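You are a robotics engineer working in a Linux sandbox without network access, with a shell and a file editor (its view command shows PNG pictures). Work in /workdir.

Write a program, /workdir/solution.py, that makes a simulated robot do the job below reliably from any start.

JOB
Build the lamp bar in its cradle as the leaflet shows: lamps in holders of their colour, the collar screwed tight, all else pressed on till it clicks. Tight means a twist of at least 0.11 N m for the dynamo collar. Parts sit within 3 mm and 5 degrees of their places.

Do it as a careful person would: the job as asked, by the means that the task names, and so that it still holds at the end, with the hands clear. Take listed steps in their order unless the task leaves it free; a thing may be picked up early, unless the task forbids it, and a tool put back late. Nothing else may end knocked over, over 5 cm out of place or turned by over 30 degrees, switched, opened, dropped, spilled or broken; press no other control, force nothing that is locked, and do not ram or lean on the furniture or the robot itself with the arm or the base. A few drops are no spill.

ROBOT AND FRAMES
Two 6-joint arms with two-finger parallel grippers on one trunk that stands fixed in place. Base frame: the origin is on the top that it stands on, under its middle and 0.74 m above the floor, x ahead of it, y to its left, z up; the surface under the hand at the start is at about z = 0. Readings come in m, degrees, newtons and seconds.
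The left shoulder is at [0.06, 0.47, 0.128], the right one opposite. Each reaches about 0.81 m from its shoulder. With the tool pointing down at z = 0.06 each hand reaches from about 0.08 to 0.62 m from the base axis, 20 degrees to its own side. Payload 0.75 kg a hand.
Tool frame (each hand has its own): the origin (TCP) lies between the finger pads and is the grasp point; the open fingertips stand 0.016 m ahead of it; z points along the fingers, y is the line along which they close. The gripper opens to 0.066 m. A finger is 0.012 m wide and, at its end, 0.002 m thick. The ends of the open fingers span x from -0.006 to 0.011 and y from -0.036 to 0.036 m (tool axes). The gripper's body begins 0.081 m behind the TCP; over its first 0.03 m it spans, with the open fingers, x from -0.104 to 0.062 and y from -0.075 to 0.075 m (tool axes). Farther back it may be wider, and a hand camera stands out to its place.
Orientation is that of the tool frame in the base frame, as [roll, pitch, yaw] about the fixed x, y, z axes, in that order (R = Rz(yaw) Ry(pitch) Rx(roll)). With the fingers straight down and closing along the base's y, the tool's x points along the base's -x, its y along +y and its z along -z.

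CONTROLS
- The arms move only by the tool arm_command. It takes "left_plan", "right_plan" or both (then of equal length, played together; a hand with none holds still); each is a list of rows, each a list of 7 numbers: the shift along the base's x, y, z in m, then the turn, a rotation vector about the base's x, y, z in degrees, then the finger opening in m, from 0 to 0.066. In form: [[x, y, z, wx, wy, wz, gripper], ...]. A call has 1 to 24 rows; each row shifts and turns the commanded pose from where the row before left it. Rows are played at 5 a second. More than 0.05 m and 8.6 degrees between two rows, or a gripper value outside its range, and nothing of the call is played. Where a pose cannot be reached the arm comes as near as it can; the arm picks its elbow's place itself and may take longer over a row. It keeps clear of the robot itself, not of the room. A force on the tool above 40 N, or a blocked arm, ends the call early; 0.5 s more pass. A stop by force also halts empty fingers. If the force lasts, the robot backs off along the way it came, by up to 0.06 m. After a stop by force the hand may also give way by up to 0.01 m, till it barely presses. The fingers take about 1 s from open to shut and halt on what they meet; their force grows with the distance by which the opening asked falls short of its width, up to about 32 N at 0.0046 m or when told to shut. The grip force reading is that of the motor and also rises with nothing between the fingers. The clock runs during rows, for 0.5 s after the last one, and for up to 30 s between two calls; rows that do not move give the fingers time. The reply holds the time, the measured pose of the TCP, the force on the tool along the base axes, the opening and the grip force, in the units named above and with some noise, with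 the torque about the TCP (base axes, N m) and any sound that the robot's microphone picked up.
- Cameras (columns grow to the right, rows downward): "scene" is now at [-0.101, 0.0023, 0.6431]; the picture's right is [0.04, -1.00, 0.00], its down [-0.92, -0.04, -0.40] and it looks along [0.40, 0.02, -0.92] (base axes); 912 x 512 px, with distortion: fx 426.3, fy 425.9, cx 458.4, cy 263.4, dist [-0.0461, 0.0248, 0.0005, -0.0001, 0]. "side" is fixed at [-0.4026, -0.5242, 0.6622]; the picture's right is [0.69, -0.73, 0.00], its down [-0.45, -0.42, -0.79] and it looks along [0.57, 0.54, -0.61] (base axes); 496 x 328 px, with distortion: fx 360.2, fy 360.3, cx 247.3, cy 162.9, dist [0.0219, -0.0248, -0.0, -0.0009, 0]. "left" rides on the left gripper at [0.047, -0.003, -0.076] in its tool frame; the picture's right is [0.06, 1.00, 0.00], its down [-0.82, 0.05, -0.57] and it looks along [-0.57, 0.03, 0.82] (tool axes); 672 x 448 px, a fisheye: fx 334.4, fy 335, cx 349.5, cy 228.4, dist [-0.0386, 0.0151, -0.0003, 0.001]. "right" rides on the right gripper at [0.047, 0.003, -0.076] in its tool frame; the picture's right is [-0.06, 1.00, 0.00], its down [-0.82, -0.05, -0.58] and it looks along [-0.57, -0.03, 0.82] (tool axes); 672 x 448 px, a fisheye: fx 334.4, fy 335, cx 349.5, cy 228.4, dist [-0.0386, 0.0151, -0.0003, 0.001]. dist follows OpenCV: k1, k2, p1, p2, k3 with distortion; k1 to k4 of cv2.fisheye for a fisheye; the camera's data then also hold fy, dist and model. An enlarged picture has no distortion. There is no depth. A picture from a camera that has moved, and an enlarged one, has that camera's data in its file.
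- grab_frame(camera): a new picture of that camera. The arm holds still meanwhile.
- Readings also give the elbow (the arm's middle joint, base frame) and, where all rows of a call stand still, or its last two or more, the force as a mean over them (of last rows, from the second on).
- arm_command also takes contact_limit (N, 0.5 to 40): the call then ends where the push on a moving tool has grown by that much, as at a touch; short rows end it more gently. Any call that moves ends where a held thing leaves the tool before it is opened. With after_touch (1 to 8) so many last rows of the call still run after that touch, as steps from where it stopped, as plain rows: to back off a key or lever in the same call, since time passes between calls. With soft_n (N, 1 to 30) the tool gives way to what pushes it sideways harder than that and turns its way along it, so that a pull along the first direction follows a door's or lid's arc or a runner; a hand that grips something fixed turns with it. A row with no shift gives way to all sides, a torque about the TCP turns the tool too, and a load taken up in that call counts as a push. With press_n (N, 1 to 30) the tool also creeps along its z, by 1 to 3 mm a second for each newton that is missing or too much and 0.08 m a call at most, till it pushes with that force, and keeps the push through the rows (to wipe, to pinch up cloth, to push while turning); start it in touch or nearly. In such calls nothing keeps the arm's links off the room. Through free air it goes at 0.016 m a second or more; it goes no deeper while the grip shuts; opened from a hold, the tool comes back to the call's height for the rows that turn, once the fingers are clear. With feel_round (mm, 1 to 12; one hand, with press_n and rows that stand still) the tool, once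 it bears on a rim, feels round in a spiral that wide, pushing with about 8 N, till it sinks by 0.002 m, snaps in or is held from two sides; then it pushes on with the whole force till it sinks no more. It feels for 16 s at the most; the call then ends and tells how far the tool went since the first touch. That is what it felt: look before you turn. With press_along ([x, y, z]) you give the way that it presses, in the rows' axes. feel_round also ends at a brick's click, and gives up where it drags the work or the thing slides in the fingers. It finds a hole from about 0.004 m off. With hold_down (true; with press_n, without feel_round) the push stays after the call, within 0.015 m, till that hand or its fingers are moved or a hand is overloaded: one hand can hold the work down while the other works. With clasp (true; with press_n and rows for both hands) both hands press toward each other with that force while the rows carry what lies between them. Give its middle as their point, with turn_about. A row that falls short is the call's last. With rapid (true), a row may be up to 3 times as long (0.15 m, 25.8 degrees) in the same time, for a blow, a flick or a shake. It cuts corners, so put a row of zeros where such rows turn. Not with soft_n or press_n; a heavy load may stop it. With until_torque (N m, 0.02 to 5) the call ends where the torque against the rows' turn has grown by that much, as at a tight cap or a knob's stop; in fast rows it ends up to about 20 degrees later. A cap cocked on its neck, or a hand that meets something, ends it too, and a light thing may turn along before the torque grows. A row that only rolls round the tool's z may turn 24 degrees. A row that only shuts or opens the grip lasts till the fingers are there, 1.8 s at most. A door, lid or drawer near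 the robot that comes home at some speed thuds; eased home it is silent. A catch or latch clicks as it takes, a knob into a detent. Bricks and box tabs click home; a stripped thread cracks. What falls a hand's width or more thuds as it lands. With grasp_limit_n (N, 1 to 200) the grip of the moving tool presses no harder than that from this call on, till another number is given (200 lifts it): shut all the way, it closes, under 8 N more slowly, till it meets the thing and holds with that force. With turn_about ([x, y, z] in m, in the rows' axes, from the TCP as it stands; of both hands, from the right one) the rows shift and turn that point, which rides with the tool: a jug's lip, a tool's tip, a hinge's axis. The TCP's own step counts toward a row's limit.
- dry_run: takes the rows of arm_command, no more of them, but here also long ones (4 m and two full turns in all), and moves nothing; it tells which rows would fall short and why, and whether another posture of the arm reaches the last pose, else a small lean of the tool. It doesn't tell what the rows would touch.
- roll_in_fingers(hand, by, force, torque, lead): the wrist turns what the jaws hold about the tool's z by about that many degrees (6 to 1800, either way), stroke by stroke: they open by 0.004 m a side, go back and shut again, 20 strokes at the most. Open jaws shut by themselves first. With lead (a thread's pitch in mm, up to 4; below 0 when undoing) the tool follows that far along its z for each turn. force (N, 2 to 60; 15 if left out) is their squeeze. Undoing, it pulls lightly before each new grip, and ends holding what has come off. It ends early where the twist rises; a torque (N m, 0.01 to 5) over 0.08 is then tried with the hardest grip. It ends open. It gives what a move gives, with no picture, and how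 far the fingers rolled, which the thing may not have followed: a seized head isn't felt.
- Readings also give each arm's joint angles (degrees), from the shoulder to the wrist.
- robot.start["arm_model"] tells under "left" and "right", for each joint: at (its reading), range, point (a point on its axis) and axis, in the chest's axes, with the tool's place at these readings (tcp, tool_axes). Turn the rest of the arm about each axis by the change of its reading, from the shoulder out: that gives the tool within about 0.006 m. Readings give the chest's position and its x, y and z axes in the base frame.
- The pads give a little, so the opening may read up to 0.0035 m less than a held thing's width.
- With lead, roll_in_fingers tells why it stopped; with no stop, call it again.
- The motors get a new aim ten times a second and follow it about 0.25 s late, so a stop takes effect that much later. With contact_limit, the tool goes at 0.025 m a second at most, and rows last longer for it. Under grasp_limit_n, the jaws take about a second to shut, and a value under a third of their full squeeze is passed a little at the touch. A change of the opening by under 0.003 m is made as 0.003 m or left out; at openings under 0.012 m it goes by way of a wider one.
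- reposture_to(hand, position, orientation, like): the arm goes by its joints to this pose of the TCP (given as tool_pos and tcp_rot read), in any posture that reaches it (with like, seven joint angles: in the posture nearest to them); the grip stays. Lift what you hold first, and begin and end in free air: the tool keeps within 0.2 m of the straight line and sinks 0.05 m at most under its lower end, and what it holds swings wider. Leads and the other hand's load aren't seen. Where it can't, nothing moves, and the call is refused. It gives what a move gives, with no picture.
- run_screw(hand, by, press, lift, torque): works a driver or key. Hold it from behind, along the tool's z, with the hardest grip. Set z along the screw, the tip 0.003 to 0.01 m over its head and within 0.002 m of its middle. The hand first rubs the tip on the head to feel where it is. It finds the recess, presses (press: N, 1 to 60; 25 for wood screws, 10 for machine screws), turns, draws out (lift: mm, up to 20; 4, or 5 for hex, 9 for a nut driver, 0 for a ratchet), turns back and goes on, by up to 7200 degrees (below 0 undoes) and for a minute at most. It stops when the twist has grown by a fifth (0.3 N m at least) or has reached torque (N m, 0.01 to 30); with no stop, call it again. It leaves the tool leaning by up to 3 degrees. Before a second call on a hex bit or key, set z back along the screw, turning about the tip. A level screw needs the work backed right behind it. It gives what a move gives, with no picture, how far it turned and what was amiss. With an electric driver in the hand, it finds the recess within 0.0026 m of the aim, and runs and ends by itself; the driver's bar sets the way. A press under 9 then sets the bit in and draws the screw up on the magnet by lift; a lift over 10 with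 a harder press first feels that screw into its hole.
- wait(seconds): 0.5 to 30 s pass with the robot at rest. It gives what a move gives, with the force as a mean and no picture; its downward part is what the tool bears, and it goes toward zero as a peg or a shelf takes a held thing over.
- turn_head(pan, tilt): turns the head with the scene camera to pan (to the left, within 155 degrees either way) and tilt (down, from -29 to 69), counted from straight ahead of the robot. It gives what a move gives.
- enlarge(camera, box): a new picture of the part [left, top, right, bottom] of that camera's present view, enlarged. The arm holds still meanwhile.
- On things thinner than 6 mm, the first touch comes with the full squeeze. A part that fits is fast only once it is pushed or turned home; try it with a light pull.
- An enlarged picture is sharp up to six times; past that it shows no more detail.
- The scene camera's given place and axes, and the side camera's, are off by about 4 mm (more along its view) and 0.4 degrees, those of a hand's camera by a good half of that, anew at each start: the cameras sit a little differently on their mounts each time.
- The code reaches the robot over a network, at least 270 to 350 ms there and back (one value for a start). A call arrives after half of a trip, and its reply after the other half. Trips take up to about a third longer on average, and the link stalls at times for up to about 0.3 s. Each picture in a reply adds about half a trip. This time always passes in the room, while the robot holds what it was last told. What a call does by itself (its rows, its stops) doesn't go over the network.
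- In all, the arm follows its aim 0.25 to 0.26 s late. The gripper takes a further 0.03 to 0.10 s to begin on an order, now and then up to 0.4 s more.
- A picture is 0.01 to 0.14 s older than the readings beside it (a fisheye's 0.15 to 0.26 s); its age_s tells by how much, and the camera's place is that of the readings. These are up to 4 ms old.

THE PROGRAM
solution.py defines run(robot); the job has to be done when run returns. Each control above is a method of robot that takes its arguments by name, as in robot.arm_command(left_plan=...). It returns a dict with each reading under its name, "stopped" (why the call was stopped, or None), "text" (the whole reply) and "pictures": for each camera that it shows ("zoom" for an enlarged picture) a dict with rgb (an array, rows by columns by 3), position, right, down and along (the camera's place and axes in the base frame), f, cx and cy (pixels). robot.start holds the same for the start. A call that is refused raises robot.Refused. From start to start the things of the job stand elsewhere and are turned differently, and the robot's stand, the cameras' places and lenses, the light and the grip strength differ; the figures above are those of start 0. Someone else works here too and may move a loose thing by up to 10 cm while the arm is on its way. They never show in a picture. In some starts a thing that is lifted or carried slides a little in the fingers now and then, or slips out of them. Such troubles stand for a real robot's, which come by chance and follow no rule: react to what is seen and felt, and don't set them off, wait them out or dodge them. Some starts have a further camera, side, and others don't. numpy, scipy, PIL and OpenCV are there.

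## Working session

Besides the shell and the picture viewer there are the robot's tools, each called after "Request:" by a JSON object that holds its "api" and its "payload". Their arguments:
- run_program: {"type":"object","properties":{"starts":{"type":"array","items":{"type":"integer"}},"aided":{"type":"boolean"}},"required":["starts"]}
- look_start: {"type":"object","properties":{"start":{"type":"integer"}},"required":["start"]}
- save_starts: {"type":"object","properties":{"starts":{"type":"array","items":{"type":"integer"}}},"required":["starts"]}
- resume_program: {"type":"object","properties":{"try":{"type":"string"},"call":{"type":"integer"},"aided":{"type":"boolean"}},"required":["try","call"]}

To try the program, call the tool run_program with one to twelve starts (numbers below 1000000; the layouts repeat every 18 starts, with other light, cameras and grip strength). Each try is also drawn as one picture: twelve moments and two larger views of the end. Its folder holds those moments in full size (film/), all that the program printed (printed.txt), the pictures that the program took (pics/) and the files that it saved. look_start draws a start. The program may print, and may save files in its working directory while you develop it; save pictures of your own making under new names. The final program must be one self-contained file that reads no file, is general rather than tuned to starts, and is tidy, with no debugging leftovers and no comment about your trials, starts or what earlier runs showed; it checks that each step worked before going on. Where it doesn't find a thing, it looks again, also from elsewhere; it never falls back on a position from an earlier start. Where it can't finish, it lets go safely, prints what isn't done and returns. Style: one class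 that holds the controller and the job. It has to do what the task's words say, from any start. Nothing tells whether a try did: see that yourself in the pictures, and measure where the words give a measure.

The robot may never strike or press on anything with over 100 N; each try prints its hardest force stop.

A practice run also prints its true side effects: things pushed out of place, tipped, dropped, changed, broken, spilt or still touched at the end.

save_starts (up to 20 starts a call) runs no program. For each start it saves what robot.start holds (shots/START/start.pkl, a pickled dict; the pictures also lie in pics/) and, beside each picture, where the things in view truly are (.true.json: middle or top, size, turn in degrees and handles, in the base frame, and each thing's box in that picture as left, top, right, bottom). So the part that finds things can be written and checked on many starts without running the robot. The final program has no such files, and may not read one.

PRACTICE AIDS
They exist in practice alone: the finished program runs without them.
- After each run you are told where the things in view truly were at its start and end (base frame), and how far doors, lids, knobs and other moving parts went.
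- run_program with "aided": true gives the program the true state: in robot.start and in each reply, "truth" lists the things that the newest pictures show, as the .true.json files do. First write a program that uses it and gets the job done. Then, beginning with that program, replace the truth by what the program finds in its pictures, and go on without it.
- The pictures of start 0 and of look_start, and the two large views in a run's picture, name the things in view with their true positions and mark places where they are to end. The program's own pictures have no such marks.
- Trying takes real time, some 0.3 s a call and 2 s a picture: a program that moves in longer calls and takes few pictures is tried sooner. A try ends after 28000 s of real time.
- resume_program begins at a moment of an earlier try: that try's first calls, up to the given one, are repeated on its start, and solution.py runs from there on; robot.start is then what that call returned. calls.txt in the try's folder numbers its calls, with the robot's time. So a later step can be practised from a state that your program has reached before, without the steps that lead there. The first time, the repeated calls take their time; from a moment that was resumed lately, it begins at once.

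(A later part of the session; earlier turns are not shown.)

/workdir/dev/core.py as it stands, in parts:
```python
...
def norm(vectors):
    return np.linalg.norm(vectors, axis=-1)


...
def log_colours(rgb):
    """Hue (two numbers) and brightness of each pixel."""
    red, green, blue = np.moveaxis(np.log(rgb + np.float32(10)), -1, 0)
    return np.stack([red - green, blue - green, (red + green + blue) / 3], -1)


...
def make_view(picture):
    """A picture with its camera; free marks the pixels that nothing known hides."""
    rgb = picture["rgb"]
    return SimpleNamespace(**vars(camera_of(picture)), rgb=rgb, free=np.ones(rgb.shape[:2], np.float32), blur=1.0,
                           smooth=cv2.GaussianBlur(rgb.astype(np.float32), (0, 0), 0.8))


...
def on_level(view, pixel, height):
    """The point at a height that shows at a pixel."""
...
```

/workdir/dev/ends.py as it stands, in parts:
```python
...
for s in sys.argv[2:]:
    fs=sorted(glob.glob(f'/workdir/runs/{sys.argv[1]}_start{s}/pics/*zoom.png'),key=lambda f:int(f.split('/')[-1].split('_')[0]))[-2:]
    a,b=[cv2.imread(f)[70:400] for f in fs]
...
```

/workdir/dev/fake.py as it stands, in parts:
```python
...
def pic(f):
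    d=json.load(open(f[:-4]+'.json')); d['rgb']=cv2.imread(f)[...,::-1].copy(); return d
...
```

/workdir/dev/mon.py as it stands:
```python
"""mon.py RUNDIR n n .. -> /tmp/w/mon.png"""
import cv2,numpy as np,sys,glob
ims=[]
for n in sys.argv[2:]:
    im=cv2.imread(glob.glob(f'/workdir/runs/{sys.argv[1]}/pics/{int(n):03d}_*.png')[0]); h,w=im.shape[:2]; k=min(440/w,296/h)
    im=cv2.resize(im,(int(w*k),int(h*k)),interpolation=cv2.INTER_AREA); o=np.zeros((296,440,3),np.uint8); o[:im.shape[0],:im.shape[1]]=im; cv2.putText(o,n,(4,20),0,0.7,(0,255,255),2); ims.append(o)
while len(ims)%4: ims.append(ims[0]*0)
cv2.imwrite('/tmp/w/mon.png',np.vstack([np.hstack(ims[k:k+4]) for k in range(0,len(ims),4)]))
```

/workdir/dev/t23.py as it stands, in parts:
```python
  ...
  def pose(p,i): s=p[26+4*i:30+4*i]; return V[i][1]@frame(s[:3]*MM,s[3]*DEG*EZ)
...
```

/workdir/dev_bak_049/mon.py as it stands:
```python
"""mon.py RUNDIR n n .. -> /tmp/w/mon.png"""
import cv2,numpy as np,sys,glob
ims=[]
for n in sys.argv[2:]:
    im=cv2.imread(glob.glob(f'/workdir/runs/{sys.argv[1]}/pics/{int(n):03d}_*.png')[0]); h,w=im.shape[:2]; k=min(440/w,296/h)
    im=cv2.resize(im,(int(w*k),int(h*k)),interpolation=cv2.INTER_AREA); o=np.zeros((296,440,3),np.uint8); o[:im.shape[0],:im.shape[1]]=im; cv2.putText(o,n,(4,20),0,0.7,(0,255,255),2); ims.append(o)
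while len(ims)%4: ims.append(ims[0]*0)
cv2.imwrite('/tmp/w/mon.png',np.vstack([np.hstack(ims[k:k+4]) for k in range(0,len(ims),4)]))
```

View /workdir/runs/058_start210/film.png

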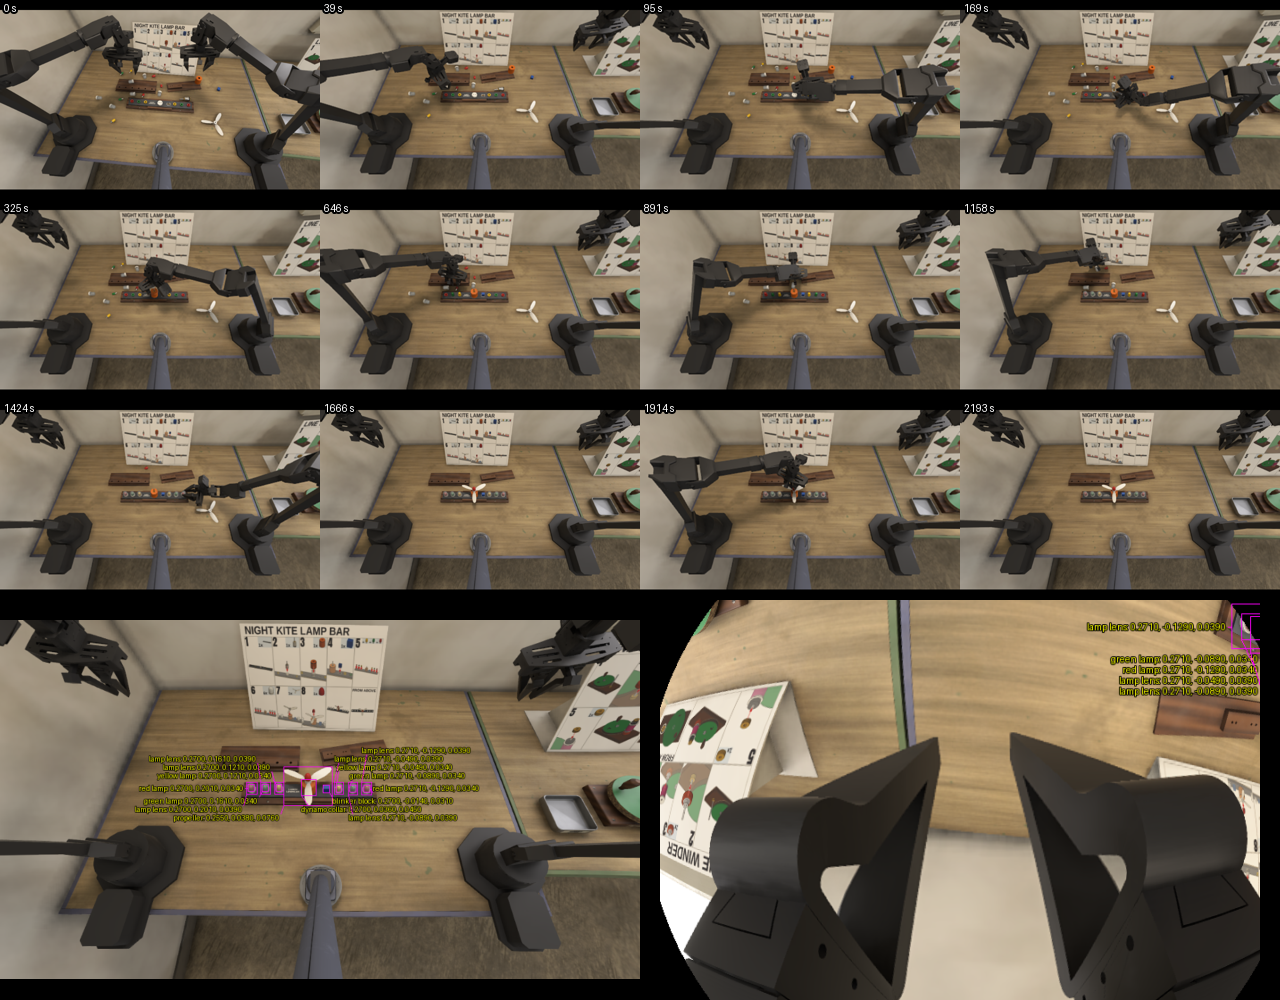

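```bash
cd /workdir/dev; export OMP_NUM_THREADS=1; python mon.py 058_start210 779 789 790 805 806 821 825 826 840 841 888 937 996 1113 1161 1211; cat > t_cap.py <<'EOF'
from fake import *
import sys
for s in sys.argv[2:]:
    fs=sorted(glob.glob(f'/workdir/runs/{sys.argv[1]}_start{s}/pics/*zoom.png'),key=lambda f:int(f.split('/')[-1].split('_')[0]))[-2:]
    out=[]
    for f in fs:
        v=make_view(pic(f)); t=log_colours(cv2.GaussianBlur(v.rgb.astype(np.float32),(0,0),0.7))
        r=v.rgb.astype(float)+10
        red=np.uint8((np.log(r[...,0]/r[...,1])>0.7)&(np.log(r[...,2]/r[...,1])>-0.25))
        n,lab,st,ce=cv2.connectedComponentsWithStats(red); k=1+st[1:,4].argmax(); x,y,w,h,a=st[k]
        org=np.uint8((np.log(r[...,0]/r[...,1])>0.45)&(np.log(r[...,2]/r[...,1])<-0.45)); org[:, :max(x-90,0)]=0; org[:,x+w+90:]=0
        org=cv2.morphologyEx(org,cv2.MORPH_OPEN,np.ones((3,3))); ys=np.flatnonzero(org.sum(1)>3)
        c=int(x+w/2); col=t[:,c-2:c+3,2].mean(1)
        g=norm(on_level(v,np.array([x+w/2,y+h/2]),0.095)-v.pose[:3,3]); mm=g/v.focal[0]*1000
        out.append(f'cap w {w*mm:.1f} h {h*mm:.1f}')
        cx,cy=int(x+w/2),int(y+h); crop=cv2.resize(cv2.getRectSubPix(v.rgb,(int(44/mm),int(60/mm)),(cx,cy)),(264,360),interpolation=cv2.INTER_CUBIC)
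    cv2.putText(crop,s,(4,22),0,0.8,(255,255,0),2); cv2.imwrite(f'/tmp/w/cap{s}.png',crop[...,::-1]); print(s,*out)
cv2.imwrite('/tmp/w/caps.png',np.hstack([cv2.imread(f'/tmp/w/cap{s}.png') for s in sys.argv[2:]]))
EOF
python t_cap.py 058 199 200 205 207 209 210
```

```text
199 cap w 17.1 h 22.6 cap w 17.1 h 22.6
200 cap w 17.0 h 22.5 cap w 16.8 h 22.7
205 cap w 17.4 h 22.8 cap w 17.1 h 22.8
207 cap w 16.9 h 22.8 cap w 16.8 h 23.0
209 cap w 13.6 h 22.3 cap w 13.8 h 22.2
210 cap w 17.2 h 22.6 cap w 17.0 h 22.6
```

View /tmp/w/mon.png

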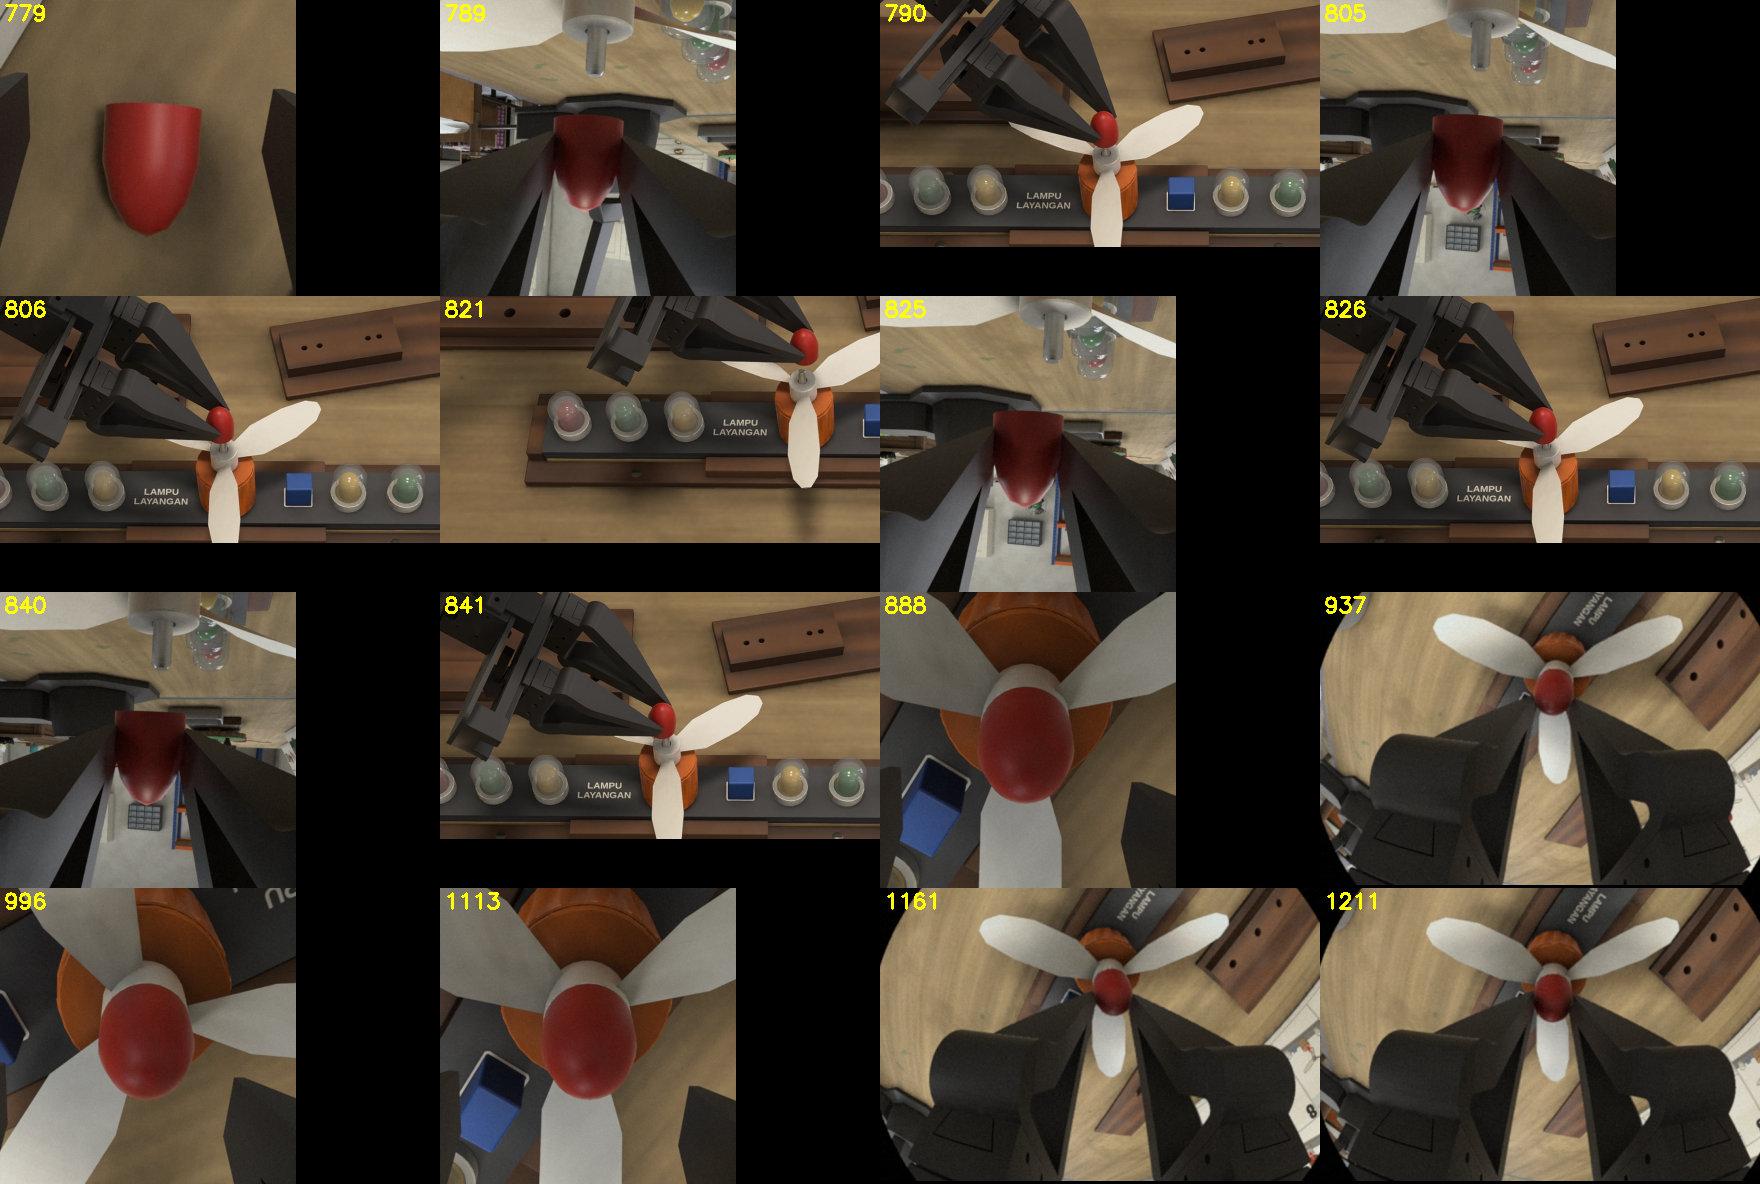

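View /tmp/w/caps.png

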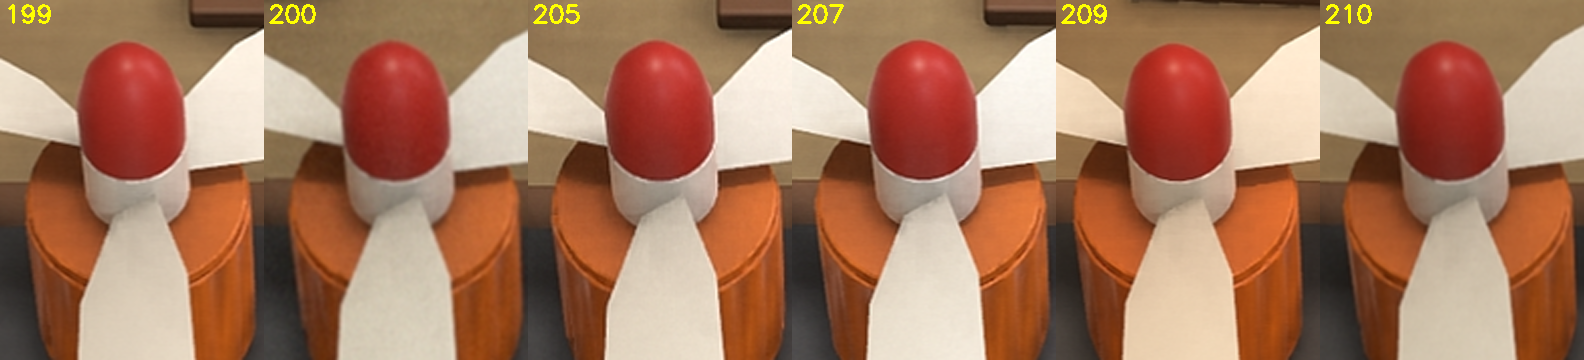

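```bash
cd /workdir/runs; python - <<'EOF'
L=[l.split() for l in open('058_start209/calls.txt')]
run=[];t=0
for n,tt,_,name in L:
    tt=float(tt)
    if name in('arm_command','reposture_to','roll_in_fingers'): run.append((int(n),round(tt-t,1),name[:2]))
    else:
        if len(run)>=14: print(run[0][0],'-',run[-1][0],'t',int(tt),len(run),' '.join(f'{d}' + ('' if k=='ar' else k) for _,d,k in run))
        run=[]
    t=tt
EOF
ls 058_start209/pics | grep png | sort -n | sed 's/.png//;s/_zoom/z/;s/_scene/s/;s/_left/l/;s/_right/r/' | tr '\n' ' '
```

```text
72 - 92 t 204 21 3.3 1.0 1.2 1.6 1.3 1.4 1.1 1.3 1.2 1.6 1.3 1.8 1.1 1.6 2.4 1.4 1.3 1.7 6.9 2.5 3.3
104 - 143 t 449 40 2.9 1.1 1.5 1.1 1.1 1.3 1.1 1.1 1.4 1.3 1.2 1.2 1.0 1.4 1.5 5.3 1.3 1.4 1.1 65.8ro 1.3 1.5 5.9 4.2 1.4 1.1 1.1 46.4ro 1.4 1.5 5.7 3.9 1.3 1.1 1.1 39.8ro 1.2 1.5 5.4 9.1
194 - 207 t 542 14 2.9 1.2 1.3 1.1 1.5 1.4 1.3 1.3 1.6 3.5 1.5re 3.8 5.8 1.8
212 - 226 t 588 15 1.8 1.3 1.1 1.6 1.5 4.5 1.6 1.3 1.3 1.1 1.1 1.3 1.5 6.1 1.7
263 - 279 t 674 17 2.8 1.2 1.1 1.2 1.6 1.1 1.1 1.1 1.3 1.3 1.1 1.4 1.3 1.7 3.9 1.5re 3.5
293 - 306 t 719 14 2.6 1.2 1.1 1.3 1.4 1.0 1.4 1.1 1.0 1.4 1.7 8.1 1.4re 1.9
310 - 324 t 759 15 1.8 1.3 1.1 1.5 1.5 4.2 1.3 1.1 1.4 1.1 1.2 1.3 1.5 5.1 4.1
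337 - 350 t 805 14 2.5 1.2 1.3 1.3 1.4 1.5 1.1 1.3 1.3 1.3 1.5 9.4 1.5re 2.8
352 - 366 t 829 15 1.7 1.1 1.5 1.2 1.3 1.5 3.3 1.4 1.1 1.1 1.1 1.1 1.4 1.5 3.3
379 - 394 t 875 16 2.5 1.1 1.1 1.1 1.3 1.4 1.1 1.3 1.3 1.1 1.3 1.4 1.4 5.9 1.6re 4.3
407 - 425 t 924 19 2.2 1.2 1.1 1.1 1.5 1.3 1.4 1.3 1.0 1.3 1.5 1.2 1.6 1.3 1.5 2.3 1.5re 3.6 3.9
440 - 453 t 974 14 2.8 1.5 1.3 1.3 1.3 1.1 1.6 1.1 1.4 1.3 1.9 2.7 1.4re 4.1
520 - 541 t 1119 22 2.6 1.4 1.1 1.3 1.3 1.3 1.3 1.1 1.1 1.1 1.3 1.3 1.3 1.6 1.2 1.3 1.3 1.6 17.1 1.4re 3.1 5.6
543 - 557 t 1144 15 2.7 1.1 1.4 1.2 1.3 1.5 2.9 1.5 1.1 1.2 1.0 1.2 1.6 1.5 3.6
583 - 596 t 1228 14 2.1 1.4 1.3 1.4 1.5 3.8 1.3 1.3 1.3 1.1 1.6 1.6 5.3 4.1
610 - 630 t 1291 21 2.9 1.1 1.1 1.2 1.1 1.3 1.2 1.3 1.3 1.4 1.1 1.3 1.3 1.3 1.3 1.3 1.5 12.4 1.3re 3.4 2.9
632 - 647 t 1323 16 2.7 1.1 1.3 1.1 1.5 1.5 4.9 1.3 1.2 1.1 1.1 1.1 1.3 1.6 5.0 4.0
660 - 674 t 1392 15 2.9 1.0 1.1 1.3 1.3 1.2 1.3 1.3 1.1 1.3 1.7 1.5 28.7 1.4re 4.1
686 - 704 t 1442 19 3.7 1.2 1.1 1.4 1.5 1.1 1.1 1.3 1.3 1.1 1.3 1.3 1.1 1.4 1.5 1.3 1.5 7.3 4.2
708 - 723 t 1480 16 1.6 1.1 1.3 1.1 1.5 1.6 3.3 1.3 1.4 1.3 1.0 1.2 1.4 1.6 5.4 3.9
000l 000r 000s 000_side 005s 006z 007z 008z 009z 010s 011z 012z 013z 014z 015z 017z 018z 019z 021z 022z 023z 025z 028l 030l 033l 036l 038l 043l 047l 052r 055r 058r 061r 063r 067r 071r 077z 085z 089z 090z 091l 117z 126z 127z 128r 175z 185z 186z 187r 195r 198r 200r 202z 203z 205z 206z 207r 215r 217r 219r 222z 223z 225z 226z 227r 243z 246z 263z 274z 275z 276l 289z 298z 299z 300l 319z 329z 330z 331l 347z 349z 366z 376z 377z 378r 393z 410z 419z 420z 421r 439z 448z 449z 450r 471z 473z 482z 483z 484l 500z 509z 510z 511l 521l 524l 526l 528l 530l 532l 534l 536z 537z 539z 540z 541l 554z 565z 566z 567l 591z 607z 615z 616z 617r 632z 647z 657z 658z 659r 682z 700z 709z 710z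 711r 727z 736z 737z 738r 758z 760z 778z 788z 789z 790r 792z 793z 794r 808z 809z 
```

View /workdir/runs/058_start209/film.png

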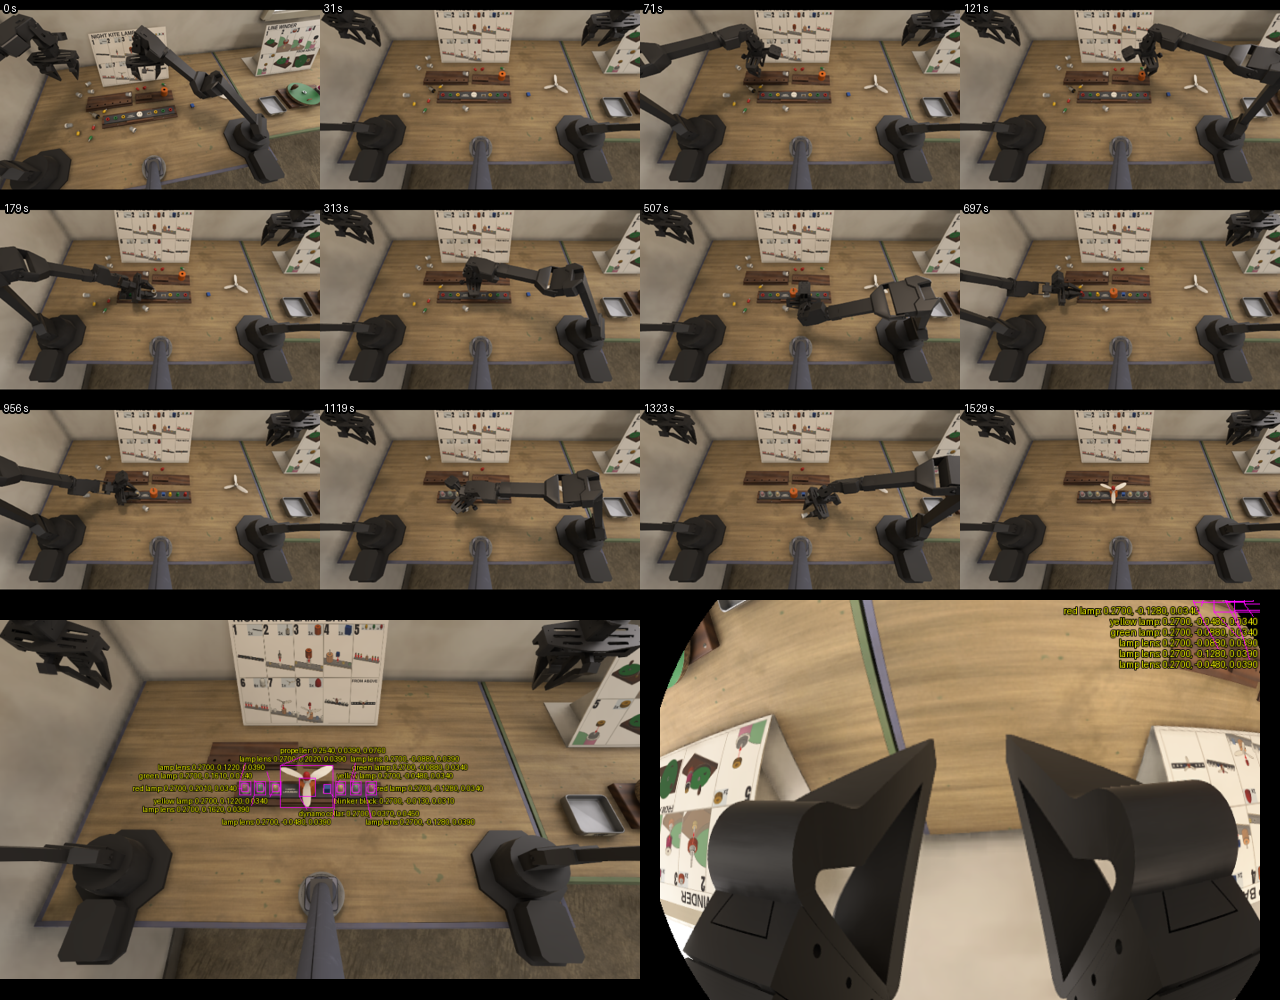

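```bash
cd /workdir; cmp solution.py solution_058.py && cat > solution.py <<'EOF'
def run(robot):
    s = robot.start
    print({k: s.get(k) for k in ("clock", "stopped", "left_force", "right_force", "left_tool_pos", "right_tool_pos")})
    print([l for l in s["text"].split("\n") if not l.startswith(("left_", "right_", "chest", "head", "clock"))])
EOF
```

```text
(no output)
```

Request:
{"api": "resume_program", "payload": {"try": "058_start209", "call": 83}}

```text
start 209: the program ran to its end; ended at 182 s after 0 calls; force stops 0; side effects: nl dynamo is still touched; nl bar is still touched; picture: runs/059_start209/film.png
truly, at the start (base frame, m): dynamo middle [0.318, 0.281, 0.012], turned 53.0 degrees; dynamo collar middle [0.395, -0.119, 0.027], turned 6.0 degrees; blinker block middle [0.283, -0.26, 0.007], turned 95.0 degrees; red lamp middle [0.463, 0.037, 0.007], turned -145.0 degrees; green lamp middle [0.187, 0.29, 0.007], turned 154.0 degrees; yellow lamp middle [0.229, 0.354, 0.007], turned 1.0 degrees; yellow lamp middle [0.336, 0.226, 0.007], turned -127.0 degrees; green lamp middle [0.468, -0.131, 0.007], turned 57.0 degrees; red lamp middle [0.247, 0.279, 0.007], turned 169.0 degrees; lamp lens middle [0.487, 0.317, 0.012], turned 79.0 degrees; lamp lens middle [0.276, 0.403, 0.012], turned -91.0 degrees; lamp lens middle [0.42, 0.091, 0.018], turned 104.0 degrees; lamp lens middle [0.555, 0.336, 0.012], turned -53.0 degrees; lamp lens middle [0.475, 0.386, 0.012], turned 50.0 degrees; lamp lens middle [0.2, 0.081, 0.012], turned 49.0 degrees; propeller middle [0.336, -0.438, 0.008], turned -45.0 degrees
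truly, at the end (base frame, m): dynamo middle [0.27, 0.036, 0.061], turned 90.0 degrees; dynamo collar middle [0.395, -0.119, 0.027], turned 6.0 degrees; blinker block middle [0.283, -0.26, 0.007], turned 95.0 degrees; red lamp middle [0.463, 0.037, 0.007], turned -145.0 degrees; green lamp middle [0.187, 0.29, 0.007], turned 154.0 degrees; yellow lamp middle [0.229, 0.354, 0.007], turned 1.0 degrees; yellow lamp middle [0.336, 0.226, 0.007], turned -127.0 degrees; green lamp middle [0.468, -0.131, 0.007], turned 57.0 degrees; red lamp middle [0.247, 0.279, 0.007], turned 169.0 degrees; lamp lens middle [0.487, 0.317, 0.012], turned 79.0 degrees; lamp lens middle [0.276, 0.403, 0.012], turned -91.0 degrees; lamp lens middle [0.42, 0.091, 0.018], turned 104.0 degrees; lamp lens middle [0.555, 0.336, 0.012], turned -53.0 degrees; lamp lens middle [0.475, 0.386, 0.012], turned 50.0 degrees; lamp lens middle [0.2, 0.081, 0.012], turned 49.0 degrees; propeller middle [0.336, -0.438, 0.008], turned -45.0 degrees
{'clock': 181.6, 'stopped': None, 'left_force': [-3.5, 3.6, 23.7], 'right_force': [0.2, -0.7, 0.0], 'left_tool_pos': [0.2718, 0.046, 0.0533], 'right_tool_pos': [0.3649, -0.4427, 0.289]}
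["left joints allow a turn about the tool's z of: [230.0, -120.0]"]
```

```bash
cd /workdir; cp solution.py dev/probe4.py; cp solution_058.py solution.py; ls runs | tail -2; ls runs/059_start209; head -5 runs/059_start209/calls.txt; tail -3 runs/059_start209/calls.txt; sed -n 76,88p runs/058_start209/calls.txt
```

```text
058_start210
059_start209
calls.txt
film
film.png
printed.txt
solution.py
1 2.0 s arm_command
2 5.7 s arm_command
3 7.2 s turn_head
4 7.7 s grab_frame
5 9.1 s enlarge
81 178.5 s arm_command
82 179.8 s arm_command
83 181.6 s arm_command
76 171.9 s arm_command
77 173.3 s arm_command
78 174.4 s arm_command
79 175.7 s arm_command
80 176.9 s arm_command
81 178.5 s arm_command
82 179.8 s arm_command
83 181.6 s arm_command
84 182.7 s arm_command
85 184.3 s arm_command
86 186.7 s arm_command
87 188.1 s arm_command
88 189.4 s arm_command
```

```bash
cd /workdir; cmp solution.py runs/058_start210/solution.py && echo same-as-tested; grep -n -E "trace|truth|open\(|pickle|imwrite|debug|TODO|start [0-9]|trial[s ]" solution.py | head; grep -n -E "^(import|from|class|def run)" solution.py; sed -n 1,14p solution.py; wc -l solution.py
```

```text
same-as-tested
1979:            trial = shifted(place, (along * sight + across * np.cross(EZ, sight)) * MM)
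9:from collections import Counter
10:from contextlib import suppress
11:from dataclasses import dataclass
12:from functools import lru_cache
13:from itertools import product
14:from types import SimpleNamespace
16:import cv2
17:import numpy as np
18:from scipy.optimize import least_squares
19:from scipy.spatial import ConvexHull
20:from scipy.spatial.transform import Rotation
774:class Trouble(Exception):
779:class Part:
794:class LampBarBuilder:
2174:def run(robot):
"""Builds the lamp bar in its cradle, step by step as the leaflet shows.

The cameras and both arms are first calibrated on the cradle and the racks. Parts are found by
colour and located by fitting their outlines. A lying part is picked with the hand leaning one
way and set upright by leaning the other way; where that cannot be done from where it lies, it
is first laid down somewhere better. Lengths are in metres and angles in radians, except in the
tables of shapes, which are in millimetres.
"""
from collections import Counter
from contextlib import suppress
from dataclasses import dataclass
from functools import lru_cache
from itertools import product
from types import SimpleNamespace
2175 solution.py
```

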